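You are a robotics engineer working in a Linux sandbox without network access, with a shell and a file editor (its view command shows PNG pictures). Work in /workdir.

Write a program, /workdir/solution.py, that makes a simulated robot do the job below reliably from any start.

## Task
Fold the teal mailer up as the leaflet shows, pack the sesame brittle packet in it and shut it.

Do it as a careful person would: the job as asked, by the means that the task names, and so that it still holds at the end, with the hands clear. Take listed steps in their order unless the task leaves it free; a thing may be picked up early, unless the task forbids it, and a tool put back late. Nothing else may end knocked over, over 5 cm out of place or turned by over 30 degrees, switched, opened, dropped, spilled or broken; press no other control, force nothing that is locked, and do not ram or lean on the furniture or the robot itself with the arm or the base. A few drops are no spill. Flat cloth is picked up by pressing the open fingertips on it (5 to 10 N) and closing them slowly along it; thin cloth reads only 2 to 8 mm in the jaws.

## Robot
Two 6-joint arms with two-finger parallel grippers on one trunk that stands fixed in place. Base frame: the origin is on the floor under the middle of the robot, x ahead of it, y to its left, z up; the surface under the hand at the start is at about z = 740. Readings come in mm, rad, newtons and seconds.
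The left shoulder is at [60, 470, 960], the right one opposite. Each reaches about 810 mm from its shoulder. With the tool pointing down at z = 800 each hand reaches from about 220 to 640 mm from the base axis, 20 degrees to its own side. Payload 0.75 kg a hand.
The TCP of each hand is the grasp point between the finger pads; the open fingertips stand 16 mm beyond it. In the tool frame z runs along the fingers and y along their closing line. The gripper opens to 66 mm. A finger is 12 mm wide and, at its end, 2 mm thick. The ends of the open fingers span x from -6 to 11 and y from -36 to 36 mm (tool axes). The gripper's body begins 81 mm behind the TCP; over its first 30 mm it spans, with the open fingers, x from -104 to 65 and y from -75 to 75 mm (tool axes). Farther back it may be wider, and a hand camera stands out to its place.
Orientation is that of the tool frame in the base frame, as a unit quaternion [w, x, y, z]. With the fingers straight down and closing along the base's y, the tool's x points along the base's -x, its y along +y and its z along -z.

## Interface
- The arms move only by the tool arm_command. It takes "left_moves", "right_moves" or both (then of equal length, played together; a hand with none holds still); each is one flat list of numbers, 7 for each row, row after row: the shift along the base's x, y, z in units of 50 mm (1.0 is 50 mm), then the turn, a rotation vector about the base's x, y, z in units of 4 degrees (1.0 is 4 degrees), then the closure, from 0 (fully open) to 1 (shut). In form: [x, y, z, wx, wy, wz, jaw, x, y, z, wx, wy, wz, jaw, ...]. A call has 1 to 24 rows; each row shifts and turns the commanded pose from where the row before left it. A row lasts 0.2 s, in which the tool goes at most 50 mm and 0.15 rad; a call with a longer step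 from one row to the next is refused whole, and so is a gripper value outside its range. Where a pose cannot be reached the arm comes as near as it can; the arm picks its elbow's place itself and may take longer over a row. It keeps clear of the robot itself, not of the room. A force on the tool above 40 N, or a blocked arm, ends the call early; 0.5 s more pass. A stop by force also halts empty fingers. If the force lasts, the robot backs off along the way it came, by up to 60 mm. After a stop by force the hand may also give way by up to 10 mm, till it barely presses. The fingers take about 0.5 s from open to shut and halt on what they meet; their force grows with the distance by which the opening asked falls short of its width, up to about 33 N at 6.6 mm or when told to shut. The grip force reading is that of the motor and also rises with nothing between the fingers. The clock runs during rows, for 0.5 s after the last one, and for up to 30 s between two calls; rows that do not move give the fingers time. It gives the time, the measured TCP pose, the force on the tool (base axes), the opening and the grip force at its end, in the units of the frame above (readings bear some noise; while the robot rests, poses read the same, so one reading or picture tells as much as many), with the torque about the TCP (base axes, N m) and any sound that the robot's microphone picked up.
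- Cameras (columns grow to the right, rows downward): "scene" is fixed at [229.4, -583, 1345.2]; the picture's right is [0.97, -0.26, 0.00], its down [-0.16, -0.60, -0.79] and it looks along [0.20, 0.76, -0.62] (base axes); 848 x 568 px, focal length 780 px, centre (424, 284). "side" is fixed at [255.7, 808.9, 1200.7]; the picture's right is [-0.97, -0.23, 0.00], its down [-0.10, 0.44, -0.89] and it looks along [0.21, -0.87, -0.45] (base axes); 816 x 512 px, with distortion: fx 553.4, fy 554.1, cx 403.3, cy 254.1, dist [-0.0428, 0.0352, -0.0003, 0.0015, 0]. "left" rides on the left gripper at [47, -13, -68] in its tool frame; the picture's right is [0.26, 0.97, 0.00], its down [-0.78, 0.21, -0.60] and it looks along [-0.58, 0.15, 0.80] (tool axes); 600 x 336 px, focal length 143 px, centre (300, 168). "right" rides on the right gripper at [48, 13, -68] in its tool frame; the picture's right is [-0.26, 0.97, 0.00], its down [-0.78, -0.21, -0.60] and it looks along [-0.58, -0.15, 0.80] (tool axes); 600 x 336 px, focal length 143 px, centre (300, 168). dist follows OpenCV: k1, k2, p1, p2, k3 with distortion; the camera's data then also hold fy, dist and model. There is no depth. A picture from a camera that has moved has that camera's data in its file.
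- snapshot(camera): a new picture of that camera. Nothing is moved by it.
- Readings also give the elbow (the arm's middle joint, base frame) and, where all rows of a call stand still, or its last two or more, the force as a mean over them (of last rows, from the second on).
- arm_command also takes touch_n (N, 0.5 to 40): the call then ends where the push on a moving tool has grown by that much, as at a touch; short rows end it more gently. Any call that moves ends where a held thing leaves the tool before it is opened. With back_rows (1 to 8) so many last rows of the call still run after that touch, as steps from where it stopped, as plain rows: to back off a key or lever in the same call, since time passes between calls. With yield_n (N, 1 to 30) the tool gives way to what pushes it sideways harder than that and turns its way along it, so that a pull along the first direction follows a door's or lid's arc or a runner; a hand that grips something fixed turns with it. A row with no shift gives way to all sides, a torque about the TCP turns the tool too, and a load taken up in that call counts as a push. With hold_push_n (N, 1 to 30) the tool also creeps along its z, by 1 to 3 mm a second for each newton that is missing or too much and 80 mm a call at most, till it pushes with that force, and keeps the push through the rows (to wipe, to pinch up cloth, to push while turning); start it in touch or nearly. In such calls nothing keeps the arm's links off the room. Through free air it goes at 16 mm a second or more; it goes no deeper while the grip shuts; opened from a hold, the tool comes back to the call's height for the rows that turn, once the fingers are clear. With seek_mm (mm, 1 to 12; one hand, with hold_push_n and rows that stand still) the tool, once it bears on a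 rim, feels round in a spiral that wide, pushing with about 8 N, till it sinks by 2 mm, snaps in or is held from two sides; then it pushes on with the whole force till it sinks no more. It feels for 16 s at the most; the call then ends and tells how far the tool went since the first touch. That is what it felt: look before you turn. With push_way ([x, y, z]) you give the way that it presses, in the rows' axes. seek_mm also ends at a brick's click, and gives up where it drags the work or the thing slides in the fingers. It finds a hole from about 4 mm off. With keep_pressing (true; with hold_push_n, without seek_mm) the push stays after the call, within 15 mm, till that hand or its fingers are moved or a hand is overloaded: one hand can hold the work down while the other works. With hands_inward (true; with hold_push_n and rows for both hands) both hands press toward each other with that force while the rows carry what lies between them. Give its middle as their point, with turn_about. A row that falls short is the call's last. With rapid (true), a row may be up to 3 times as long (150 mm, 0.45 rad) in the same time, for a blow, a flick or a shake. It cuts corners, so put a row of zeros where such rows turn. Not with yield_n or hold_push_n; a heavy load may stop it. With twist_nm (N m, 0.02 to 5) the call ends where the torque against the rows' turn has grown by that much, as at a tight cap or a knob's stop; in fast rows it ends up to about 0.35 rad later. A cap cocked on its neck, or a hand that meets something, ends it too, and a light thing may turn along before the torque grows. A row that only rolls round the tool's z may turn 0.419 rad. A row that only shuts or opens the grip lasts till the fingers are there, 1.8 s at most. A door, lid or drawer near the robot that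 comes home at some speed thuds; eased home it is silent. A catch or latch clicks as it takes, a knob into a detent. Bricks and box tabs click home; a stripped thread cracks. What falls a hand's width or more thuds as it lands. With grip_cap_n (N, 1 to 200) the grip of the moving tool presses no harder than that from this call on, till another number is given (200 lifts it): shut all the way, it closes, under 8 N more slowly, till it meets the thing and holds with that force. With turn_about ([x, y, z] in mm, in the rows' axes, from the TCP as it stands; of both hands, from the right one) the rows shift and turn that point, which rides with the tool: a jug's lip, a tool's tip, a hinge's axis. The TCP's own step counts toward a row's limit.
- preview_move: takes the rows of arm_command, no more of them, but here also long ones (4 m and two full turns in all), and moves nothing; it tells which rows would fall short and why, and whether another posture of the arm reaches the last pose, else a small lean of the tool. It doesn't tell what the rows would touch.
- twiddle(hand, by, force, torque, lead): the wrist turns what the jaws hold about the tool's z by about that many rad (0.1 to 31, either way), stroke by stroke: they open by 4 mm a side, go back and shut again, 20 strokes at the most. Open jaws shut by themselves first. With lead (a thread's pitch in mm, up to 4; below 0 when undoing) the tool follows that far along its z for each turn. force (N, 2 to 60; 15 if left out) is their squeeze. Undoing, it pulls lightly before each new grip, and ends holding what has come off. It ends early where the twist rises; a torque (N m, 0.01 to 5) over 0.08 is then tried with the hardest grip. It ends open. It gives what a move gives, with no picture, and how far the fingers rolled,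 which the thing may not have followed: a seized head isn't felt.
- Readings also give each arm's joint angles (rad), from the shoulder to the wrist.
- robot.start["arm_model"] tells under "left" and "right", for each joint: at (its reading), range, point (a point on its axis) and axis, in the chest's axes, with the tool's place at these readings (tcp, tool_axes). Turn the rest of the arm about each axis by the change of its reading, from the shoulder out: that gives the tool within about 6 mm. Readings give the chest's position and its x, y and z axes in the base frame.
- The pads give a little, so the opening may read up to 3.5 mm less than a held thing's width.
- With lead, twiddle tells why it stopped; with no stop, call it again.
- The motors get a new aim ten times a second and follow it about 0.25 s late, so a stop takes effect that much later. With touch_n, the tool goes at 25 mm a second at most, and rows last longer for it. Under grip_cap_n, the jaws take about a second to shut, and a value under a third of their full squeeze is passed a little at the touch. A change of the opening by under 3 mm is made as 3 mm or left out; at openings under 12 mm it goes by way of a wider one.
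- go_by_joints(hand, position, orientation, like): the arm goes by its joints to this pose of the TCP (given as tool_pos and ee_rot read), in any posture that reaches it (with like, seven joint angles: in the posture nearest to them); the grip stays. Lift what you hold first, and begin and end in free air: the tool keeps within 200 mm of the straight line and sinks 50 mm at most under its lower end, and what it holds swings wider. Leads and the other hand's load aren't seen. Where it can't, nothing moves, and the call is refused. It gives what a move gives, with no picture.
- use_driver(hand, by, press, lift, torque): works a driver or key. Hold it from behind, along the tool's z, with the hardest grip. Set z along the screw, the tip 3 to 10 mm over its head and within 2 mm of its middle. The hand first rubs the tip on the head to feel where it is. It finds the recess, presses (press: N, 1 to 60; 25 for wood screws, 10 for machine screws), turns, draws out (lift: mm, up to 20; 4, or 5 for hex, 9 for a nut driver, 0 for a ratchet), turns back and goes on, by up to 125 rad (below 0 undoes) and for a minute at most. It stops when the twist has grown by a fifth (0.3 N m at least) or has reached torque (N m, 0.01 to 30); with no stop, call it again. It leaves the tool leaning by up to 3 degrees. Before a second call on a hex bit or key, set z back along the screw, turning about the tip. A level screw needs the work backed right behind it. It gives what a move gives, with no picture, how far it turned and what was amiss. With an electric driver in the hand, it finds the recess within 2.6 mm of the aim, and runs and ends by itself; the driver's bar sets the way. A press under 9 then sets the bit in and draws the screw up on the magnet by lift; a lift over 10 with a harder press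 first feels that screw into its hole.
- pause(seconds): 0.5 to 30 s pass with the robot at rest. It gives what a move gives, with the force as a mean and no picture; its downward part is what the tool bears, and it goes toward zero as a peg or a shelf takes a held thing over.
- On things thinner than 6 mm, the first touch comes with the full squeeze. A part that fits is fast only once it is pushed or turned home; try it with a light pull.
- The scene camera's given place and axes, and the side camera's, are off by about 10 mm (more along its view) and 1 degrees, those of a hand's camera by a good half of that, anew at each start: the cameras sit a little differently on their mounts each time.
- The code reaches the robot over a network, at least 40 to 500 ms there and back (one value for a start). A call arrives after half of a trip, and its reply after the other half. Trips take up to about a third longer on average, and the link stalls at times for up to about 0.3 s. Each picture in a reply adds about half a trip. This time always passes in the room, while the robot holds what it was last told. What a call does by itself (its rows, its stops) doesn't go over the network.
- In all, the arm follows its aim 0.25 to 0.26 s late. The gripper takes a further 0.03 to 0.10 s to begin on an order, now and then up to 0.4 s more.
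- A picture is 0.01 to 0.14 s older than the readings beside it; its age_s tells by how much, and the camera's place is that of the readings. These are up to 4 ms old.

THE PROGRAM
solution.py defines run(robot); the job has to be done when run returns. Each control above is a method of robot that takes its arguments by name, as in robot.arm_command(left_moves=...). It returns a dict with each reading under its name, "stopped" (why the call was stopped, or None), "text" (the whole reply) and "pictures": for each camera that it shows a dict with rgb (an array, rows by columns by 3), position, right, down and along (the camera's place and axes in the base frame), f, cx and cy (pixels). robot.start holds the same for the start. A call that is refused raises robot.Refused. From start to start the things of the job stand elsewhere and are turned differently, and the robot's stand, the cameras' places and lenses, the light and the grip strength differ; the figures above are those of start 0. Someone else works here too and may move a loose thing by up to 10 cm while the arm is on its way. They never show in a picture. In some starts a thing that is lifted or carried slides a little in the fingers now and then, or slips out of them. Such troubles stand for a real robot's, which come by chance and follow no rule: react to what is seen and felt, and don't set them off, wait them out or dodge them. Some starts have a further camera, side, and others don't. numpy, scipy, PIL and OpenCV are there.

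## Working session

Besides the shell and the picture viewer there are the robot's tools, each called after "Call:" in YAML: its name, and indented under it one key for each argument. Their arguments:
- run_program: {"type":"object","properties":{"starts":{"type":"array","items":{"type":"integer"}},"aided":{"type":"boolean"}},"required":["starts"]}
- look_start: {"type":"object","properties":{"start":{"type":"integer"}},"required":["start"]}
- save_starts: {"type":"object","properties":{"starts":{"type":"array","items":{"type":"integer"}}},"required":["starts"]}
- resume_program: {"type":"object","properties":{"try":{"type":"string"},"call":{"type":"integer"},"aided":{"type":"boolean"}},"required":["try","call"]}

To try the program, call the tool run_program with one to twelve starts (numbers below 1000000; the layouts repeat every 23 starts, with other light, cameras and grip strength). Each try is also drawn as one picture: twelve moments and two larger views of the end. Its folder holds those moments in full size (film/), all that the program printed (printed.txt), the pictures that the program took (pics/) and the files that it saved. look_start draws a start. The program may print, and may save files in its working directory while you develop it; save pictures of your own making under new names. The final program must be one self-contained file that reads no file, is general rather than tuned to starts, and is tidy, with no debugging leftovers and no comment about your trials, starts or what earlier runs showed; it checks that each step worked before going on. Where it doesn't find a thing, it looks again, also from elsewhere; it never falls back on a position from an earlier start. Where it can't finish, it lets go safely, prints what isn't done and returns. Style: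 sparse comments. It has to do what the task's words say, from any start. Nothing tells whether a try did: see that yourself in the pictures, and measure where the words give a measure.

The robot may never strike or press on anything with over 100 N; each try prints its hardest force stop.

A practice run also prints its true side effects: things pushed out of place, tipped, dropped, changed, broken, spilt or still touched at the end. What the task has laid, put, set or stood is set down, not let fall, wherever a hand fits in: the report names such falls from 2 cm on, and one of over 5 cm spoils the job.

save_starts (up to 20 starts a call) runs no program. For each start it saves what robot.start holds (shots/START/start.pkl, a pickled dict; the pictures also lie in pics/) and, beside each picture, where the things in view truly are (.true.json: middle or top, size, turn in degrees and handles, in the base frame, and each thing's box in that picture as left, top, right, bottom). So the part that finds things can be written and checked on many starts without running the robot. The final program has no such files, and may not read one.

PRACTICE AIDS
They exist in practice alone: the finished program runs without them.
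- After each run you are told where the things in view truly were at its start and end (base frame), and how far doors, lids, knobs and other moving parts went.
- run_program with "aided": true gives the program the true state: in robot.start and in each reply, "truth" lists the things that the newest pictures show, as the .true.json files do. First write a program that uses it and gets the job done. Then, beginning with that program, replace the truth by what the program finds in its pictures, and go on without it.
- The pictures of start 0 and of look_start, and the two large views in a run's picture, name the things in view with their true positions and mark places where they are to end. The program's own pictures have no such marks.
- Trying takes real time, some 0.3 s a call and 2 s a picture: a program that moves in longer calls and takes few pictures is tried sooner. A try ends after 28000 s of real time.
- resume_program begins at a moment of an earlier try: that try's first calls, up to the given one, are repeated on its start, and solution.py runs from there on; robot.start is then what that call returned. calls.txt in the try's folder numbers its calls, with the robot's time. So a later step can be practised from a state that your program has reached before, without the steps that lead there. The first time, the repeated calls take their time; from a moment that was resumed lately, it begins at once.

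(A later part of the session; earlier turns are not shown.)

```bash
cd /workdir && cat sight.py
```

```text
import cv2

from core import *

HALF = 1.35


def flat_pattern():
    """Panels as name: (parent, a point on the crease, the way out from it, outline), u along the box, v to the lid."""
    def mirrored(half):
        return half + [(-u, v) for u, v in half[::-1]]

    def arc(u, v, radius, end):
        return [(u + radius * c, v + radius * s) for c, s in map(cos_sin, np.linspace(0, end, 5))]
    panels = {"base": (None, (0, 0), (0, 1), mirrored([(85.9, -54), (85.9, 54)])),
              "front": ("base", (0, -54), (0, -1), mirrored([(83.5, -54), (83.5, -107.8)] + arc(0, -107.8, 10.5, 80))),
              "back": ("base", (0, 54), (0, 1), mirrored([(83.5, 54), (83.5, 107)])),
              "lid": ("back", (0, 107), (0, 1), mirrored([(76, 107), (76, 211.6)])),
              "tuck": ("lid", (0, 211.6), (0, 1), mirrored([(70.4, 211.6)] + arc(48.4, 238.3, 22, 90)))}
    ear = [(82.4, 56.7), (130, 56.7), (133.3, 60), (133.3, 89.7), (108, 104), (82.4, 106)]
    wing = [(74.5, 206.5), (119.3, 191), (119.3, 155), (112, 141), (103, 127.8), (91, 116), (79, 108.8), (74.5, 108.8)]
    for s, side in ((-1, "left "), (1, "right ")):
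        for name, parent, outline in (
                ("front ear", "front", [(u, -v) for u, v in ear]), ("back ear", "back", ear),
                ("outer", "base", [(85.9, 55.5), (138.8, 55.5), (138.8, -55.5), (85.9, -55.5)]),
                ("top", side + "outer", [(138.8, 51.5), (145.6, 51.5), (145.6, -51.5), (138.8, -51.5)]),
                ("inner", side + "top", [(145.6, 51.3), (198.7, 48.5), (198.7, -48.5), (145.6, -51.3)]),
                ("wing", "lid", wing)):
            panels[side + name] = (parent, (s * outline[0][0], 0), (s, 0), [(s * u, v) for u, v in outline])
    return panels


class Blank:
    """The mailer as flat panels of board on hinges."""

    GRAIN, CORNER = 0.25, np.array([-210, -115])

    def __init__(self):
        panels = flat_pattern()
        self.names = list(panels)
        self.parent = [self.names.index(p[0]) if p[0] else -1 for p in panels.values()]
        self.pivot = np.array([(*p[1], 0) for p in panels.values()], float)
        self.axis = np.array([(p[2][1], -p[2][0], 0) for p in panels.values()], float)
        count = len(panels)
        self.carries, self.joined = np.eye(count, dtype=bool), np.zeros((count, count + 1), bool)
        self.map, rims = np.full((1530, 1680), count, np.uint8), []
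        for k, (_, _, _, outline) in enumerate(panels.values()):
            if k:
                self.carries[:, k] |= self.carries[:, self.parent[k]]
                self.joined[k, self.parent[k]] = self.joined[self.parent[k], k] = True
            rims += self.cut(np.array(outline, float), k, k)
        for corner in ((1, 1), (1, -1), (-1, 1), (-1, -1)):
            rims += self.cut(np.array([(75.4, 18.3), (80, 18.3), (80, 40.4), (75.4, 40.4)]) * corner, 0, count)
        rims = np.array(rims)
        self.rim, self.outward, self.rim_panel = rims[:, :3], rims[:, 3:6], rims[:, 6].astype(int)
        coarse = self.map[20::44, 20::44]
        v, u = np.nonzero(coarse < count)
        self.dots, self.dot_panel = np.c_[(np.c_[u, v] * 44 + 20) * self.GRAIN + self.CORNER, 0 * u], coarse[v, u]
        solid = cv2.morphologyEx(np.pad(coarse < count, 4).astype("u1"), cv2.MORPH_CLOSE, np.ones((3, 3)))
        self.inner_dots = self.dots[cv2.erode(solid, np.ones((5, 5)))[v + 4, u + 4] > 0]

    def cut(self, outline, panel, fill):
        """Paint an outline into the map; gives points along it with their outward directions."""
        cv2.fillPoly(self.map, [np.round((outline - self.CORNER) / self.GRAIN).astype("i4")], fill)
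        sense = np.sign(cv2.contourArea(outline.astype("f4"), oriented=True)) * (1 if fill == panel else -1)
        points = []
        for a, b in zip(outline, np.roll(outline, -1, 0)):
            n, (du, dv) = max(1, int(np.linalg.norm(b - a) / 4)), sense * unit(b - a)
            points += [(*(a + (b - a) * (k + 0.5) / n), 0, dv, -du, 0, panel) for k in range(n)]
        return points

    def frames(self, shape):
        """Axes and origin of each panel for a pose (x, y, yaw) followed by the hinge angles."""
        spins = turn(self.axis * np.radians(shape[2:2 + len(self.names), None]))
        R, t = [about_z(shape[2])], [np.array([*shape[:2], TABLE + HALF])]
        for parent, pivot, spin in list(zip(self.parent, self.pivot, spins))[1:]:
            t.append(t[parent] + R[parent] @ (pivot - spin @ pivot))
            R.append(R[parent] @ spin)
        return np.array(R), np.array(t)

    def cast(self, frames, eye, rays):
        """Which panel each ray meets first (-1 for none), and whether on a teal face rather than a cut edge."""
        depth, panel, teal = np.full(len(rays), np.inf), np.full(len(rays), -1), np.zeros(len(rays), bool)
        for k, (R, t) in enumerate(zip(*frames)):
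            origin, way = (eye - t) @ R, rays @ R + 1e-9
            reach = (np.sign(origin[2]) * np.array([[HALF], [0], [-HALF]]) - origin[2]) / way[:, 2]
            u, v = [np.clip((origin[i] - self.CORNER[i] + reach * way[:, i]) / self.GRAIN + 0.5, 0, n - 1).astype(int)
                    for i, n in enumerate(self.map.shape[::-1])]
            found = self.map[v, u]
            hit = (found == k).any(0) & (reach[1] > 0) & (reach[1] < depth)
            depth[hit], panel[hit] = reach[1, hit], k
            teal[hit] = ((found[0] == k) | self.joined[k, found[0]])[hit]
        return panel, teal

    def contour(self, frames, view):
        """Visible edges of the teal: points, their panels, pixels and the picture's directions out of the teal."""
        R, t = (f[self.rim_panel] for f in frames)
        middle, outward = np.einsum("nij,nj->ni", R, self.rim) + t, np.einsum("nij,nj->ni", R, self.outward)
        near = R[:, :, 2] * HALF * np.sign(((view.eye - t) * R[:, :, 2]).sum(1, keepdims=True))
        index = np.r_[np.arange(len(t)), np.nonzero(((view.eye - middle) * outward).sum(1) > 0)[0]]
        points = np.r_[middle + near, (middle - near)[index[len(t):]]]
        seen = view.shows(points)
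        points, index = points[seen], index[seen]
        pixels = view.pixels(points)
        along = view.pixels(points + np.cross(R[index, :, 2], outward[index])) - pixels
        spacing = np.linalg.norm(along, axis=1) + 1e-9
        normals = along[:, ::-1] * [1, -1] / spacing[:, None]
        aside = normals @ view.axes[:, :2].T * (view.depth(points) / view.focal[0])[:, None]
        rays = np.concatenate([points + k * aside - view.eye for k in (-0.7, 0.7, -1.8, 1.8)])
        panel, teal = (a.reshape(4, -1) for a in self.cast(frames, view.eye, rays))
        keep = (panel[:2] == self.rim_panel[index]).any(0) & (teal[0] != teal[1]) & (teal[:2] == teal[2:]).all(0)
        normals *= np.where(teal[0], 1, -1)[:, None]
        return points[keep], self.rim_panel[index][keep], pixels[keep], normals[keep], 4 * spacing[keep]


def sample(image, pixels):
    return cv2.remap(image, *np.moveaxis(pixels.astype("f4"), -1, 0), cv2.INTER_LINEAR, borderMode=cv2.BORDER_REPLICATE)


class View:
    """A picture with its camera's place, and what in it is teal or is the dark robot."""

    def __init__(self, name, picture):
        self.name, self.rgb = name, picture["rgb"]
        self.eye = np.array(picture["position"], float)
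        self.axes = Rotation.from_matrix(np.array([picture[k] for k in ("right", "down", "along")]).T).as_matrix()
        self.given = (self.eye, self.axes)
        self.focal = np.array([picture["f"], picture.get("fy", picture["f"])], float)
        self.centre, self.lens = np.array([picture["cx"], picture["cy"]]) - 0.5, picture.get("dist")
        rgb = cv2.GaussianBlur(self.rgb.astype("f4"), (0, 0), 0.7)
        some = rgb[::4, ::4].reshape(-1, 3) + 1
        greys = np.r_[some[(some.min(1) > 0.72 * some.max(1)) & (some.max(1) > np.median(some.max(1)))], np.ones((300, 3))]
        red, green, blue = cv2.split(rgb / np.median(greys / greys[:, 1:2], axis=0).astype("f4"))
        self.warmth = np.log((red + 6) / (blue + 6))
        self.light, self.chroma = np.maximum(red, np.maximum(green, blue)), (green + blue) / 2 - red
        self.purity = self.chroma / (self.light + 12) * (np.abs(green - blue) < 0.6 * np.abs(self.chroma) + 8)
        self.teal = np.clip((self.purity - 0.2) / 0.15, 0, 1)
        dark = (self.light < 0.45 * np.percentile(self.light, 92)) & (np.abs(self.chroma) < 13)
        self.dark = cv2.dilate(cv2.morphologyEx(dark.astype("f4"), cv2.MORPH_OPEN, np.ones((6, 6))), np.ones((5, 5)))

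    def depth(self, points):
        return (points - self.eye) @ self.axes[:, 2]

    def pixels(self, points):
        local = (points - self.eye) @ self.axes
        flat = local[..., :2] / np.maximum(local[..., 2:], 1)
        if self.lens is not None:
            r2 = np.minimum((flat * flat).sum(-1, keepdims=True), 2)
            flat = flat * (1 + r2 * (self.lens[0] + r2 * (self.lens[1] + r2 * self.lens[4])))
        return flat * self.focal + self.centre

    def shows(self, points):
        pixels = self.pixels(points)
        return (self.depth(points) > 15) & ((pixels > 2) & (pixels < np.array(self.light.shape[::-1]) - 3)).all(-1)

    def scan(self, image, points, weights, poses, beyond=0):
        """For each pose of a grid, the weighted sum of an image over the points of a thing that lies so."""
        image, (shifts, yaws) = np.pad(image.astype("f4"), 1, constant_values=beyond), poses
        return np.array([sample(image, self.pixels(shifts[:, None] + points @ about_z(yaw).T) + 1) @ weights for yaw in yaws])

    def edges(self, pixels, normals, reach):
        """Offsets along the normals, and for each of them whether the teal ends there, facing the same way."""
        steps = np.arange(-reach - 3, reach + 3.1, 0.5)
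        line = pixels[:, None] + steps[:, None] * normals[:, None]
        before, after = (sample(self.chroma, line + s * normals[:, None, ::-1] * [1, -1]) for s in (-1.2, 1.2))
        chroma, purity = (before + after + sample(self.chroma, line)) / 3, sample(self.purity, line)
        drop = chroma[:, 4:-8] - chroma[:, 8:-4]
        inside, outside = purity[:, 2:-10], np.minimum(purity[:, 8:-4], purity[:, 10:-2])
        found = (inside > 0.28) & (outside < 0.62 * inside) & (drop > 0.2 * chroma[:, 2:-10] + 2)
        found &= (np.abs(before - after)[:, 6:-6] < 0.6 * drop) & (sample(self.dark, line[:, 8:-4]) < 0.5)
        left, middle, right = drop[:, :-2], drop[:, 1:-1], drop[:, 2:]
        found = found[:, 1:-1] & (middle >= left) & (middle > right)
        return steps[7:-7] + 0.25 * (left - right) / np.minimum(left + right - 2 * middle, -1e-6) * found, found


def find_mount(hand, view):
    """Where the hand's camera sits in the tool frame, from the outline of the fingertips in its picture."""
    eye, axes = (view.eye - hand.p) @ hand.R, hand.R.T @ view.axes
    half, points, tangents = hand.opening / 2, [], []
    for s in (-1, 1):
        for a, b, n in (((-9.7, half + 2.4, -8), (-2, half + 0.2, 14), 10), ((0.7, half, 16), (5.9, half, 16), 6),
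                        ((8.6, half + 4.6, 13), (12.5, half + 10.9, -4), 10)):
            points += list(np.linspace(a, b, n) * [1, s, 1])
            tangents += [s * unit(np.subtract(b, a)) * [1, s, 1]] * n
    points = np.array(points)

    def pixels(points, change):
        view.eye, view.axes = eye + change[:3], turn(change[3:]) @ axes
        return view.pixels(points)
    along = pixels(points + tangents, np.zeros(6)) - pixels(points, np.zeros(6))
    normals = along[:, ::-1] * [1, -1] / np.linalg.norm(along, axis=1, keepdims=True)
    shifts = np.mgrid[-18:18.1:1.5, -12:12.1:1.5, -18:18.1:1.5].reshape(3, -1).T
    tried, level = pixels(points - shifts[:, None], np.zeros(6)), np.log(view.light + 10)
    contrast = np.clip(sample(level, tried + 2 * normals) - sample(level, tried - 2 * normals), -0.2, 0.4).mean(1)
    change, steps = np.r_[shifts[contrast.argmax()], 0, 0, 0], np.arange(-4, 4.1, 0.25)
    for _ in range(3):
        guess = pixels(points, change)
        profile = sample(view.light, guess[:, None] + steps[:, None] * normals[:, None])
        rise = profile[:, 4:] - profile[:, :-4]
        peak = np.maximum(rise - 0.6 * rise.max(1, keepdims=True), 0) + 1e-9
        seen, trust = guess + (peak @ steps[2:-2] / peak.sum(1))[:, None] * normals, (rise.max(1) > 5) / 0.4
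        change = least_squares(lambda c: np.r_[((pixels(points, c) - seen) * normals).sum(1) * trust,
                                               c / [5, 5, 5, 0.009, 0.009, 0.009]], change, loss="soft_l1").x
    return eye + change[:3], turn(change[3:]) @ axes


class Fit:
    """A state fitted to pictures, with how much of each panel's edge was expected in them and how much found."""

    def __init__(self, x, cov, found, expected):
        self.x, self.cov, self.found, self.expected = x, cov, found, expected
        self.share, self.score = (found.sum() + 4) / (expected.sum() + 6), 1.6 * found.sum() - 0.6 * expected.sum()


class Belief:
    """The mailer's pose and hinge angles and the errors of arms and fixed cameras, with their covariance."""

    SLOTS = {"left": (19, 43), "right": (25, 49), "scene": (31,), "side": (37,)}
    JOINTS = np.array([7, 5, 5, 40, 25, 40]) / 1000
    PLAY = np.array([1.5, 3, 4, 6, 6, 6]) / 1000

    def __init__(self, hands):
        self.blank, self.hands = Blank(), {hand.name: hand for hand in hands}
        self.x = np.r_[400, 130, np.zeros(17), [0, -0.006, -0.006, 0, 0.014, 0] * 2, np.zeros(24)]
        camera = [12, 12, 12, 0.016, 0.016, 0.016]
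        self.cov = np.diag(np.r_[15, 15, 4, np.full(16, 0.3), self.JOINTS, self.JOINTS, camera, camera, self.PLAY, self.PLAY] ** 2)
        self.last_joints, self.free = {hand.name: hand.joints for hand in hands}, np.ones(19)

    def index(self, hinge):
        return self.blank.names.index(hinge) + 2

    def error(self, name, x):
        return sum(x[slot:slot + 6] for slot in self.SLOTS[name])

    def expect(self, hinge, angle, spread):
        i = self.index(hinge)
        if self.free[i]:
            self.cov[i], self.cov[:, i] = 0, 0
            self.x[i], self.cov[i, i] = angle, spread ** 2

    def fix(self, hinge, angle):
        self.expect(hinge, angle, 0.3)
        self.free[self.index(hinge)] = 0

    def loosen(self, shift, hinges=0.0):
        """Allow for the mailer having slid by about so many mm, and its creased hinges having turned a little."""
        spread = np.r_[shift, shift, 0.4 * shift, hinges * np.where(np.abs(self.x[3:19]) > 3, 1, 0.15)]
        self.cov[:19, :19] += np.diag(self.free * spread ** 2)

    def forget_play(self, hand):
        """The part of an arm's error that depends on its posture holds only near where it was seen."""
        slot, keep = self.SLOTS[hand.name][1], np.ones(len(self.x))
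        kept = keep[slot:slot + 6] = 0.9 * np.exp(-np.linalg.norm(hand.joints - self.last_joints[hand.name]) / 0.8)
        self.x, self.cov = self.x * keep, self.cov * keep * keep[:, None]
        self.cov[slot:slot + 6, slot:slot + 6] += np.diag((1 - kept ** 2) * self.PLAY ** 2)
        self.last_joints[hand.name] = hand.joints

    def adopt(self, fit):
        self.x, self.cov = fit.x.copy(), fit.cov.copy()
        for name, hand in self.hands.items():
            hand.correct(self.error(name, self.x))

    def aim(self, view, x):
        """Put a view's camera where a state has it; gives its turning and sliding with each of its six errors."""
        error = self.error(view.name, x)
        if view.name in self.hands:
            hand = self.hands[view.name]
            p, R, axes, points = hand.arm.chain(view.joints + error)
            view.eye, view.axes = p + R @ hand.mount[0], R @ hand.mount[1]
            return axes, np.cross(points, axes)
        view.eye, view.axes = view.given[0] + error[:3], turn(error[3:]) @ view.given[1]
        return np.r_[np.zeros((3, 3)), np.eye(3)], np.r_[np.eye(3), np.cross(view.eye, np.eye(3))]

    def measure(self, view, x):
        """The mailer's edges in a view, and how many pixels each moves with each number of the state."""
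        blank, (spins, slides) = self.blank, self.aim(view, x)
        R, t = frames = blank.frames(x)
        points, panels, pixels, normals, spacing = blank.contour(frames, view)
        slope = np.stack([((view.pixels(points + d * 0.1) - pixels) * normals).sum(1) / 0.1 for d in np.eye(3)], 1)
        moment, J = np.cross(points, slope), np.zeros((len(points), len(x)))
        axes, pivots = np.einsum("nij,nj->ni", R, blank.axis), np.einsum("nij,nj->ni", R, blank.pivot) + t
        axes[0] = -DOWN
        J[:, :2] = slope[:, :2]
        J[:, 2:19] = np.radians(moment @ axes.T + slope @ np.cross(pivots, axes).T) * blank.carries[:, panels].T
        for slot in self.SLOTS[view.name]:
            J[:, slot:slot + 6] = -moment @ spins.T - slope @ slides.T
        noise = np.hypot(0.5, 0.5 * np.linalg.norm(slope, axis=1))
        return pixels, normals, J, noise, np.minimum(spacing / 6, 1), panels

    def refine(self, views, x, narrowing=(1, 0.7, 0.5, 0.35, 0.22, 0.14, 0.08, 0.04, 0)):
        """Draw the model's edges onto the pictures', from a first guess, with the belief as the prior."""
        prior, count = np.linalg.inv(self.cov), len(self.blank.names)
        for share in narrowing:
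            A, b, found, expected = prior.copy(), prior @ (self.x - x), np.zeros(count), np.zeros(count)
            for view in views:
                pixels, normals, J, noise, weight, panels = self.measure(view, x)
                if len(J):
                    spread = np.hypot(noise, np.minimum(share * np.sqrt(((J @ self.cov) * J).sum(1)), 16))
                    offsets, ends = view.edges(pixels, normals, int(min(2.5 * spread.max(), 36)) + 1)
                    odds = ends * np.exp(-0.5 * (offsets / spread[:, None]) ** 2)
                    miss, trust = (odds * offsets).sum(1) / (odds.sum(1) + 1e-9), odds.sum(1) / (odds.sum(1) + 0.05)
                    w = weight * trust / (6 * noise ** 2 + spread ** 2)
                    A, b = A + J.T @ (J * w[:, None]), b + J.T @ (w * miss)
                    hit, clear = odds.max(1) > 0.15, sample(view.dark, (pixels + 2 * normals)[None])[0] < 0.5
                    found += np.bincount(panels, weight * hit, count)
                    expected += np.bincount(panels, weight * (hit | clear), count)
            x = x + np.linalg.solve(A, b)
        return Fit(x, np.linalg.inv(A), found, expected)

    def confirms(self, fit, hinge):
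        i = self.index(hinge)
        carried = self.blank.carries[i - 2]
        return fit.cov[i, i] < 16 and fit.found[carried].sum() > 0.55 * fit.expected[carried].sum() + 1

    def sweep(self, views, x, hinge):
        """The state with the angle of one hinge that the pictures bear out best."""
        i, tries = self.index(hinge), []
        for angle in sorted(np.arange(-70, 171, 8), key=lambda a: abs(a - x[i])):
            self.expect(hinge, angle, 4)
            self.x[3:19] = np.where(np.arange(3, 19) == i, angle, x[3:19])
            tries.append((self.refine(views, self.x, (0.6,)).score - 0.02 * abs(angle - x[i]), self.x.copy()))
        self.x = max(tries, key=lambda t: t[0])[1]
        return self.x

    def search(self, views, x, reach, spin, step):
        """The state with the pose, near its own, at which the mailer lies best on what is teal in the pictures."""
        blank, poses = self.blank, pose_grid(x, reach, spin, step, 0.7 * step)
        R, t = (f[blank.dot_panel[::5]] for f in blank.frames(np.r_[0, 0, 0, x[3:]]))
        dots = np.einsum("nij,nj->ni", R, blank.dots[::5]) + t
        for view in views:
            self.aim(view, x)
        scores = sum(v.scan(np.maximum(v.teal, 0.7 * v.dark), dots, np.ones(len(dots)), poses, 0.7) for v in views)
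        return np.r_[best_pose(poses, scores), x[3:]]


def pose_grid(pose, reach, spin, step, spin_step):
    shifts = np.mgrid[-reach[0]:reach[0] + 0.1:step, -reach[1]:reach[1] + 0.1:step, :1].reshape(3, -1).T
    return shifts + [*pose[:2], 0], pose[2] + np.arange(-spin, spin + 0.1, spin_step)


def best_pose(poses, scores):
    yaw, shift = np.unravel_index(scores.argmax(), scores.shape)
    return np.array([*poses[0][shift, :2], wrap(poses[1][yaw])])


def find_packet(views, near, reach, least=0.4, top=TABLE + 26):
    """The packet's pose from the white label in its tan top, or None."""
    ends = [(u, v) for u in (-48, -39.5, 39.5, 48) for v in (-16, 0, 16)]
    rim = [(u, v) for u in (-30, -10, 10, 30) for v in (-22, 22)]
    label = [(u, v) for u in (-34.5, -12, 12, 34.5) for v in (-17.5, 17.5)] + [(-34.5, 0), (34.5, 0)]
    points = np.array([(u, v, top) for u, v in ends + rim + label])
    weights = np.r_[np.full(len(ends), 0.7 / len(ends)), np.full(len(rim), 0.3 / len(rim)), np.full(len(label), -1 / len(label))]
    best = (least, None)
    for view in views:
        tan, pose = np.clip((view.warmth - 0.25) / 0.35, 0, 1) * (1 - view.dark), np.array([*near[:2], 0])
        for grid in ((reach, 85, 4, 10), ((6, 6), 9, 0.75, 1)):
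            poses = pose_grid(pose, *grid)
            scores = view.scan(tan, points, weights, poses)
            pose = best_pose(poses, scores)
        best = max(best, (scores.max(), pose), key=lambda b: b[0])
    return best[1]


def find_corner(views, pose):
    """The grey table's near edge (x) and right end (y), where the floor and the wooden table begin."""
    xs, ys = np.arange(150, 560, 3), np.arange(-450, pose[1] + 150, 3)
    points, grey = np.stack(np.meshgrid(xs, ys, [TABLE], indexing="ij"), -1)[:, :, 0], 0
    for view in views:
        evidence = np.where(view.dark > 0, -0.1, np.where(view.warmth < 0.2, 1, -1)).astype("f4")
        grey += sample(evidence, view.pixels(points)) * view.shows(points)
    gain = np.sign(grey)[::-1, ::-1].cumsum(0).cumsum(1)[::-1, ::-1]
    i, j = np.unravel_index(gain.argmax(), gain.shape)
    return np.array([xs[i], ys[j]], float)
```

```bash
cd /workdir && cat core.py
```

```text
import re

import numpy as np
from scipy.optimize import least_squares
from scipy.spatial.transform import Rotation

TABLE = 740.0
HANDS = ("left", "right")
DOWN = np.array([0.0, 0.0, -1.0])
TIP = np.array([3.3, 0.0, 16.0])
JAW = np.array([0.0, 33.0, 0.0])


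class Trouble(Exception):
    """A step did not go as meant; the caller may look again and repeat it."""


def unit(v):
    v = np.asarray(v, float)
    return v / np.linalg.norm(v)


def turn(rotvec):
    return Rotation.from_rotvec(rotvec).as_matrix()


def rotvec(R):
    return Rotation.from_matrix(R).as_rotvec()


def about_z(degrees):
    return turn([0, 0, np.radians(degrees)])


def cos_sin(degrees):
    return np.cos(np.radians(degrees)), np.sin(np.radians(degrees))


def wrap(degrees):
    return (degrees + 180) % 360 - 180


def tool_axes(lean_x, lean_y, camera):
    """Fingers down, the hand leaning by these degrees, its camera side toward that azimuth."""
    z = -unit([np.tan(np.radians(lean_x)), np.tan(np.radians(lean_y)), 1])
    x = np.array([*cos_sin(camera), 0])
    x = unit(x - z * (x @ z))
    return np.stack([x, np.cross(z, x), z], 1)


class Arm:
    """Kinematics of one arm, in the six joints that move."""

    MOVING = [0, 1, 3, 4, 5, 6]

    def __init__(self, start, name):
        model, chest = start["arm_model"][name], np.array([0, 0, 960.0])
        self.q0 = np.array(model["at"])[self.MOVING]
        self.range = np.array(model["range"])[self.MOVING]
        self.range[1, 1] -= 0.12
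        self.points = np.array(model["point"])[self.MOVING] + chest
        self.axes = np.array([unit(model["axis"][j]) for j in self.MOVING])
        self.cross = [np.cross(np.eye(3), a) for a in self.axes]
        self.p0 = np.array(model["tcp"]) + chest
        self.R0 = Rotation.from_matrix(np.array(model["tool_axes"]).T).as_matrix()

    def chain(self, q):
        R, t, axes, points = np.eye(3), np.zeros(3), [], []
        for axis, point, K, d in zip(self.axes, self.points, self.cross, q - self.q0):
            axes.append(R @ axis)
            points.append(R @ point + t)
            r = np.eye(3) + np.sin(d) * K + (1 - np.cos(d)) * K @ K
            t, R = t + R @ (point - r @ point), R @ r
        return R @ self.p0 + t, R @ self.R0, np.array(axes), np.array(points)

    def pose(self, q):
        return self.chain(q)[:2]

    def solve(self, p, R, q):
        for _ in range(30):
            p1, R1, axes, points = self.chain(q)
            miss = np.r_[p - p1, 200 * rotvec(R @ R1.T)]
            if np.abs(miss).max() < 0.02:
                break
            J = np.vstack([np.cross(axes, p1 - points).T, 200 * axes.T])
            step = np.linalg.solve(J.T @ J + 4 * np.eye(6), J.T @ miss)
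            q = np.clip(q + step * min(1, 0.3 / np.abs(step).max()), *self.range.T)
        return q, np.linalg.norm(miss)

    def posture(self, p, R, near=None):
        """Joints for a pose with the wrist unflipped, or None."""
        heading = np.arctan2(*(p - self.points[0])[1::-1]) - np.arctan2(*(self.p0 - self.points[0])[1::-1])
        seeds = [np.array([self.q0[0] + heading * self.axes[0, 2], 0.6, 1.2, 0, 1.3, roll]) for roll in (0, 2, -2)]
        for seed in seeds if near is None else [near]:
            q, miss = self.solve(p, R, seed)
            if miss < 1 and (near is not None or abs(q[3]) < 2 and q[4] > 0.15):
                return q
        return None


class Hand:
    """Turns wanted joint angles into rows that make up for the soft joints' sag and friction."""

    STIFFNESS = np.array([220, 235, 260, 75, 100, 30.0])

    def __init__(self, start, name):
        self.name, self.arm, self.error = name, Arm(start, name), np.zeros(6)
        self.read(start)
        self.q, self.sent = self.measured.copy(), self.reading
        self.sense, self.push = np.zeros(6), np.zeros(3)
        self.tip, self.jaw = TIP, 0.0

    def read(self, reply):
        w, x, y, z = reply[self.name + "_ee_rot"]
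        self.reading = np.array(reply[self.name + "_tool_pos"], float), Rotation.from_quat([x, y, z, w]).as_matrix()
        self.force = np.array(reply[self.name + "_wrist_force"], float)
        self.opening = reply[self.name + "_opening"]
        self.joints = self.arm.solve(*self.reading, np.array(reply[self.name + "_joint angles"])[Arm.MOVING])[0]
        self.measured = self.joints + self.error
        self.p, self.R = self.arm.pose(self.measured)

    def correct(self, error):
        """Take the joints to lie this far from their readings."""
        self.q, self.error, self.measured = self.q + error - self.error, error, self.joints + error
        self.p, self.R = self.arm.pose(self.measured)

    def at(self):
        return self.p + self.R @ self.tip

    def aim(self):
        p, R = self.arm.pose(self.q)
        return p + R @ self.tip, R

    def ease(self, tip, R):
        """How many degrees a pose lies from the limits of wrist and elbow."""
        q = self.arm.posture(tip - R @ TIP, R)
        if q is None:
            return -90
        q, limits = np.degrees(q), np.degrees(self.arm.range)
        return min(q[4] - 19, 165 - abs(q[5]), 63 - q[1], limits[2, 1] - q[2] - 12)

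    def command(self, q):
        p, R, axes, points = self.arm.chain(q)
        reach = np.hypot(*(points[4] - points[1])[:2])
        sag = np.array([0, -0.055 * reach, -5.5, 2, 0, 1.5])
        friction = np.array([2.8, 9 + 0.024 * reach, 7.3, 3.5, 4.7, 3.5])
        load = np.cross(axes, p + R @ self.tip - points) @ self.push / self.STIFFNESS
        return self.arm.pose(q - self.error + (sag + friction * self.sense + load) / 1000)

    def row(self, q, jaw, push):
        self.q, self.jaw, self.push = q, jaw, push
        (p0, R0), (p, R) = self.sent, self.command(q)
        self.sent = (p, R)
        return np.r_[(p - p0) / 50, rotvec(R @ R0.T) / np.radians(4), jaw]

    def levers(self, q):
        p, R, axes, points = self.arm.chain(q)
        return np.cross(axes, p + R @ self.tip - points)

    def give(self, force):
        """How far the fingertip yields to a force."""
        J = self.levers(self.q)
        return J.T @ (J @ force / self.STIFFNESS) / 1000

    def reach(self, tip, R, q=None):
        """Joints for a pose, near the given ones; at the end of its reach the hand leans toward the shoulder."""
        axis = np.cross(DOWN, unit((tip - self.arm.points[0]) * [1, 1, 0]))
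        for lean in np.arange(0, 0.22, 0.02):
            axes = turn(axis * lean) @ R
            found = self.arm.posture(tip - axes @ self.tip, axes, q)
            if found is not None:
                return found
        raise Trouble(f"the {self.name} arm cannot reach {np.round(tip)}")

    def line(self, way, step):
        """Joint path through waypoints (tip, axes, jaw, push); what is None or left out stays."""
        now, q, path = [*self.aim(), self.jaw, self.push], self.q, []
        for point in way:
            new = [old if v is None else np.asarray(v, float) for v, old in zip([*point, *[None] * 4], now)]
            shift, spin = new[0] - now[0], rotvec(new[1] @ now[1].T)
            n = int(max((np.linalg.norm(shift) + 20 * np.linalg.norm(spin)) / step, np.linalg.norm(spin) / 0.1)) + 1
            for k in np.arange(1, n + 1) / n:
                q = self.reach(now[0] + shift * k, turn(spin * k) @ now[1], q)
                path.append((q, float(now[2] + (new[2] - now[2]) * k), now[3] + (new[3] - now[3]) * k))
            now = new
        return path

    def swing(self, tip, R, jaw):
        """Joint path straight to a pose, for travel through free air."""
        goal = self.reach(tip, R)
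        n = int(np.max(np.abs(goal - self.q) / [0.07, 0.07, 0.08, 0.12, 0.12, 0.13])) + 2
        return [(self.q + (goal - self.q) * k / n, jaw, np.zeros(3)) for k in range(1, n + 1)]


class Rig:
    """Both hands and the calls that move them."""

    carrying, clicks = False, 0

    def __init__(self, robot):
        self.robot = robot
        self.left, self.right = self.hands = [Hand(robot.start, name) for name in HANDS]

    def take(self, reply):
        for hand in self.hands:
            hand.read(reply)
        self.clicks += sum(line.count("click") for line in reply["text"].split("\n") if line.startswith("heard"))
        return reply

    def play(self, paths, **options):
        """Send the hands along joint paths together."""
        n = max(len(path) for path in paths.values())
        paths = {hand: path + [path[-1]] * (n - len(path)) for hand, path in paths.items()}
        rows = {}
        for hand, path in paths.items():
            path = [(hand.q, hand.jaw, hand.push)] + path
            steps = np.diff([q for q, _, _ in path], axis=0)
            rows[hand] = []
            for point, step in zip(path, [steps[0], *steps]):
                hand.sense = np.where(np.abs(step) > 3e-4, np.sign(step), hand.sense)
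                rows[hand].append(hand.row(*point))
        size = np.max([np.maximum(np.linalg.norm(r[:, :3], axis=1), np.linalg.norm(r[:, 3:6], axis=1) / 2.14)
                       for r in map(np.array, rows.values())], axis=0)
        cuts = (size * 1.01).astype(int) + 1
        for hand in rows:
            rows[hand] = np.array(rows[hand])
            rows[hand][:, :6] /= cuts[:, None]
            rows[hand] = np.repeat(rows[hand], cuts, axis=0)
        for first in range(0, cuts.sum(), 24):
            moves = {hand.name + "_moves": r[first:first + 24].ravel().tolist() for hand, r in rows.items()}
            reply = self.take(self.robot.arm_command(**moves, **options))
            why = reply["stopped"] or ("an arm fell short" if "out of reach" in reply["text"] else None)
            if why:
                row = re.search(r"row (\d+)", why)
                done = min(max(np.searchsorted(np.cumsum(cuts), first + int(row[1]) if row else first) - 1, 0), n - 1)
                for hand in paths:
                    hand.q, hand.jaw, hand.push = paths[hand][done]
                if "held thing" in why and not self.carrying:
                    for hand in self.hands:
                        self.anchor(hand)
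                    return self.play({hand: path[min(done + 1, n - 1):] for hand, path in paths.items()}, **options)
                for hand in self.hands:
                    hand.q, hand.push, hand.sent = hand.measured.copy(), np.zeros(3), hand.reading
                raise Trouble(why)
        return reply

    def move(self, hand, *way, step=20, **options):
        return self.play({hand: hand.line(way, step)}, **options)

    def bear(self, hand, point, force):
        """Push with a force on something that the fingertip rests against at a point."""
        q = hand.line([(point,)], 1000)[-1][0]
        hand.q, hand.sense = q, np.sign(hand.levers(q) @ force)
        self.play({hand: [(q, hand.jaw, (hand.push + force) / 2), (q, hand.jaw, force)]})

    def press(self, hand, force):
        """Bear down till the fingertip rests on something, and keep that push."""
        spot, free = hand.aim()[0], -hand.give(DOWN * force)[2]
        for _ in range(8):
            before = hand.at()
            self.bear(hand, (*spot[:2], before[2]), DOWN * force)
            sunk = before[2] - hand.at()[2]
            if sunk < 0.6 * free:
                spot = hand.at()
            if sunk < 0.6 + 0.1 * free:
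                return
        raise Trouble(f"the {hand.name} hand found nothing to press on")

    def anchor(self, hand):
        """Repeat a hand's command as an absolute move; after a stop, the pose that rows start from is not known."""
        p, R = hand.sent = hand.command(hand.q)
        x, y, z, w = Rotation.from_matrix(R).as_quat().tolist()
        self.take(self.robot.go_by_joints(hand=hand.name, position=p.tolist(), orientation=[w, x, y, z],
                                          like=np.insert(hand.q, 2, 0).tolist()))

    def ease_off(self, hand):
        """Rise a little from wherever the hand is, and from there on know its commanded pose."""
        hand.q = hand.arm.solve(hand.p - DOWN * 12, hand.R, hand.measured)[0]
        hand.sense, hand.push = np.sign(hand.q - hand.measured), np.zeros(3)
        self.anchor(hand)
```

```bash
cd /workdir && ls runs/065_start124/pics | head -20; grep -n -i "packet\|TROUBLE" runs/065_start137/log.txt | cut -c1-200 | head -12; grep -n -i "packet\|TROUBLE" runs/065_start130/log.txt | cut -c1-200 | head -30;  grep -n -i "packet\|TROUBLE" runs/065_start120/log.txt | cut -c1-200 | head -40; cat tools.py
```

```text
000_left.json
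000_left.png
000_right.json
000_right.png
000_scene.json
000_scene.png
000_side.json
000_side.png
005_scene.json
005_scene.png
006_right.json
006_right.png
007_left.json
007_left.png
008_side.json
008_side.png
010_scene.json
010_scene.png
011_right.json
011_right.png
2:12 packet seen [515.5  36.    0. ] 
3:== 12 the packet out of the way try 0 cpu 4 [ 195. -108.]
4:14 packet seen None 
5:19 packet seen [515.5  36.    0. ] 
6:21 packet seen None 
7:26 packet seen [515.5  36.    0. ] 
8:28 packet seen None 
9:33 packet seen [515.5  36.    0. ] 
10:35 packet seen None 
11:40 packet seen [515.5  36.    0. ] 
12:42 packet seen None 
13:47 packet seen [515.5  36.    0. ] 
2:12 packet seen [ 282.  -217.2    2. ] 
180:== 383 the packet inside try 0 cpu 17 
186:398 TROUBLE the right arm cannot reach [ 242. -230.  836.] 
188:== 411 the packet inside try 1 cpu 19 
189:411 TROUBLE the right arm cannot reach [ 242. -230.  836.] 
191:== 424 the packet inside try 2 cpu 20 
192:424 TROUBLE the right arm cannot reach [ 242. -230.  836.] 
194:== 437 the packet inside try 3 cpu 20 
195:437 TROUBLE the right arm cannot reach [ 242. -230.  836.] 
196:LEFT ['the packet inside', 'the lid shut']
2:12 packet seen [349.2 -40.5   8. ] 
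3:== 12 the packet out of the way try 0 cpu 4 [ 186. -111.]
4:14 packet seen [356.  -45.8   9. ] 
5:16 packet seen [357.5 -44.2   9. ] 
6:23 packet down 47.7  [148.4 386.7  11.8] F [ 7 -2 10] max 2 12
7:25 packet seen [ 526. -105.   45.] 
193:== 423 the packet inside try 0 cpu 27 
198:436 packet seen [ 518.5 -106.2   36. ] 
199:438 packet seen [ 521.8 -104.    36. ] 
201:452 packet down 47.7  [ 0.4 -7.  12. ] F [ 4 15 12] max 2 19
202:454 packet seen None 
204:== 459 the packet inside try 1 cpu 28 
205:464 packet seen [186.2 244.2 -90. ] 
206:466 packet seen None 
207:471 packet seen [186.2 244.2 -90. ] 
208:473 packet seen None 
209:478 packet seen [186.2 244.2 -90. ] 
210:480 packet seen None 
211:485 packet seen [373.2   2.8 -15. ] 
212:487 packet seen [372.   -1.5 -14. ] 
213:489 packet seen None 
214:492 packet seen [371.8  -0.2 -15. ] 
215:494 packet seen None 
216:497 packet seen [371.2  -0.8 -14. ] 
217:499 packet seen None 
218:500 TROUBLE the packet is not where it was seen 
220:== 513 the packet inside try 2 cpu 40 
import cv2, numpy as np, json, glob, os, sys
def montage(files, out, scale=1.0, cols=2, crop=None):
    ims=[]
    for f in files:
        im=cv2.imread(f) if isinstance(f,str) else f
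        if crop: im=im[crop[1]:crop[3],crop[0]:crop[2]]
        im=cv2.resize(im,None,fx=scale,fy=scale,interpolation=cv2.INTER_CUBIC if scale>1 else cv2.INTER_AREA)
        if isinstance(f,str): cv2.putText(im,os.path.basename(f)[:-4],(3,14),0,0.5,(0,255,255),1)
        ims.append(im)
    h=max(i.shape[0] for i in ims); w=max(i.shape[1] for i in ims)
    rows=(len(ims)+cols-1)//cols
    M=np.zeros((rows*h,cols*w,3),np.uint8)
    for k,i in enumerate(ims): M[k//cols*h:k//cols*h+i.shape[0],k%cols*w:k%cols*w+i.shape[1]]=i
    cv2.imwrite(out,M)
if __name__=='__main__':
    import argparse
    p=argparse.ArgumentParser(); p.add_argument('files',nargs='+'); p.add_argument('-s',type=float,default=1); p.add_argument('-c',type=int,default=2); p.add_argument('-x',default=None); p.add_argument('-o',default='/workdir/tmp/m.png')
    a=p.parse_args(); montage(a.files,a.o,a.s,a.c,[int(v) for v in a.x.split(',')] if a.x else None)
```

```bash
cd /workdir && ls runs/065_start124/pics | sed -n 20,40p | grep png; ls runs/065_start137/pics | sed -n 20,40p | grep png; sed -n 176,190p runs/065_start130/log.txt | cut -c1-200; python3 tools.py runs/065_start124/pics/010_scene.png runs/065_start124/pics/0{11,14,15,16}_right.png runs/065_start137/pics/0{14,15,16}_right.png -s 0.9 -c 2 2>&1 | tail -1
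```

```text
011_right.png
012_left.png
013_side.png
016_right.png
018_scene.png
019_right.png
020_left.png
021_side.png
024_right.png
026_scene.png
027_right.png
011_right.png
012_left.png
013_side.png
016_right.png
018_scene.png
019_right.png
020_left.png
021_side.png
024_right.png
026_scene.png
027_right.png
374 tuck 20 T=90 lid=-65 [-26.9 149.2 106.1] F [2 4 6] max 7 18
375 tuck 10 T=101 lid=-77 [-26.3 154.2  87.5] F [-6 -6  5] max 9 18
377 tuck free T=57 [-24.8 104.3 199.7] F [ 0  0 -5] max 5 18
383 inspect lid=-44  0.85/433 @ 366 3 -90 err 4 -4 -1 
== 383 the packet inside try 0 cpu 17 
385 look  r 0.53/58 @ 366 4 -90 err 4 -3 -1 
389 inspect   0.79/434 @ 365 3 -90 err 3 -4 -1 
391 look  r 0.68/64 @ 365 3 -90 err 3 -4 -1 
393 slid  [ -7.5 -53.6  26.4] F [ -6 -12   1] max 5 13
398 inspect   0.85/490 @ 376 -14 -15 err 3 -4 -1 
398 TROUBLE the right arm cannot reach [ 242. -230.  836.] 
411 inspect   0.91/471 @ 377 -14 -15 err 4 -4 -1 
== 411 the packet inside try 1 cpu 19 
411 TROUBLE the right arm cannot reach [ 242. -230.  836.] 
424 inspect   0.91/470 @ 377 -14 -15 err 4 -4 -1 
```

```bash
cd /workdir && python3 tools.py runs/065_start124/pics/010_scene.png runs/065_start124/pics/016_right.png runs/065_start130/pics/010_scene.png runs/065_start137/pics/016_right.png -s 0.9 -c 2 2>&1 | tail -1; python3 - <<'E'
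import json,glob
for r in ('065_start130','065_start124'):
    print(sorted(glob.glob(f'/workdir/runs/{r}/*'))[:3])
E
ls runs/065_start130 | grep -v ck
```

```text
['/workdir/runs/065_start130/calls.txt', '/workdir/runs/065_start130/ck012.pkl', '/workdir/runs/065_start130/ck078.pkl']
['/workdir/runs/065_start124/calls.txt', '/workdir/runs/065_start124/ck012.pkl', '/workdir/runs/065_start124/ck062.pkl']
calls.txt
film
film.png
log.txt
pics
printed.txt
recs.pkl
solution.py
```

View /workdir/tmp/m.png

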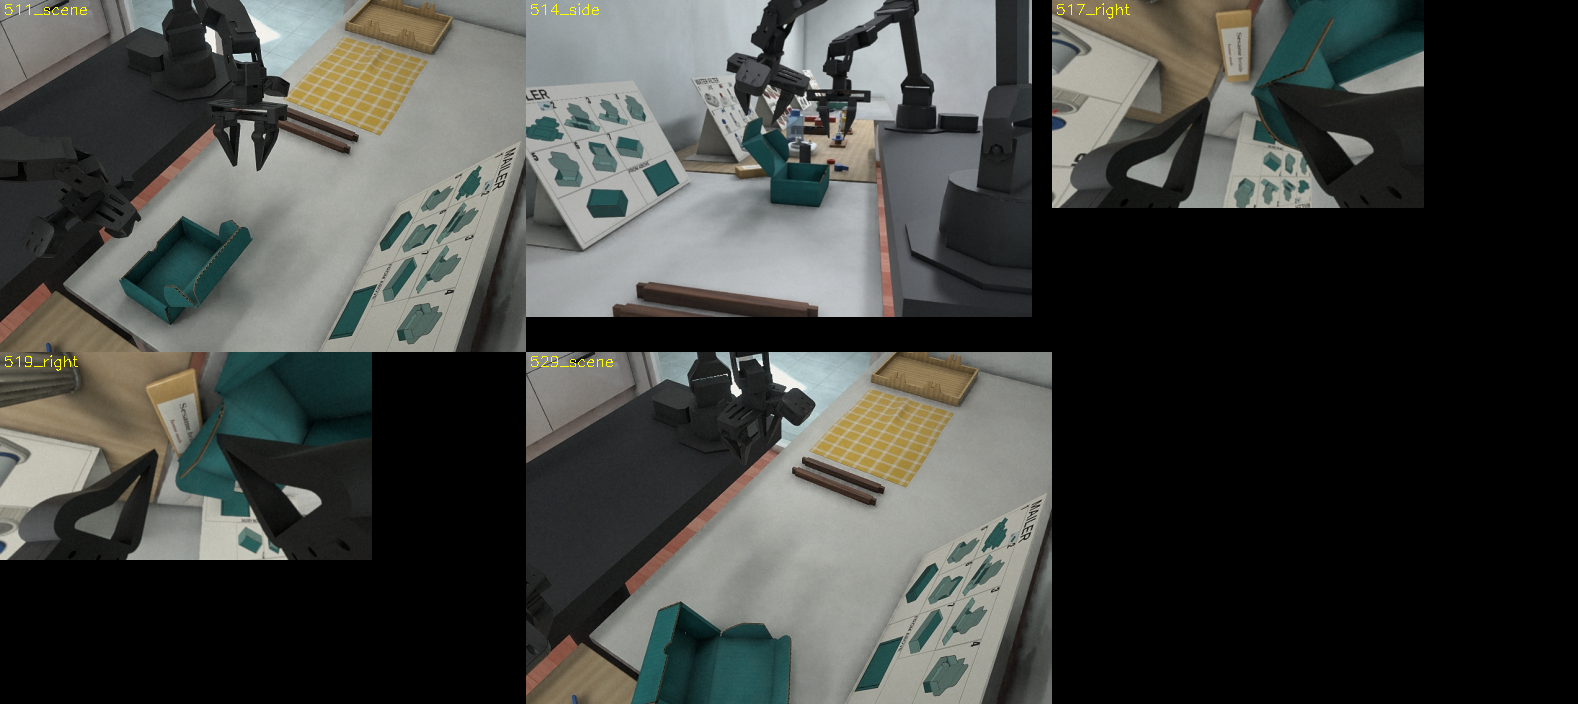

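```bash
cd /workdir && python3 tools.py runs/065_start124/pics/010_scene.png runs/065_start124/pics/016_right.png runs/065_start130/pics/010_scene.png runs/065_start137/pics/016_right.png -s 0.9 -c 2 -o tmp/a.png; ls -la tmp/a.png tmp/m.png
```

```text
-rw-r--r-- 1 agent agent 1065345 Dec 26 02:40 tmp/m.png
[ WARN:0@0.039] global loadsave.cpp:275 findDecoder imread_('runs/065_start130/pics/010_scene.png'): can't open/read file: check file path/integrity
Traceback (most recent call last):
  File "/workdir/tools.py", line 18, in <module>
    a=p.parse_args(); montage(a.files,a.o,a.s,a.c,[int(v) for v in a.x.split(',')] if a.x else None)
                      ~~~~~~~^^^^^^^^^^^^^^^^^^^^^^^^^^^^^^^^^^^^^^^^^^^^^^^^^^^^^^^^^^^^^^^^^^^^^^^
  File "/workdir/tools.py", line 7, in montage
    im=cv2.resize(im,None,fx=scale,fy=scale,interpolation=cv2.INTER_CUBIC if scale>1 else cv2.INTER_AREA)
cv2.error: OpenCV(4.12.0) /io/opencv/modules/imgproc/src/resize.cpp:4208: error: (-215:Assertion failed) !ssize.empty() in function 'resize'

ls: cannot access 'tmp/a.png': No such file or directory
```

```bash
cd /workdir && ls runs/065_start130/pics | grep png | head -14; python3 tools.py runs/065_start124/pics/010_scene.png runs/065_start124/pics/016_right.png runs/065_start130/pics/000_scene.png runs/065_start137/pics/016_right.png -s 0.9 -c 2 -o tmp/a.png
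```

```text
000_left.png
000_right.png
000_scene.png
000_side.png
004_scene.png
005_right.png
006_left.png
007_side.png
009_scene.png
010_right.png
011_left.png
012_side.png
015_left.png
017_left.png
```

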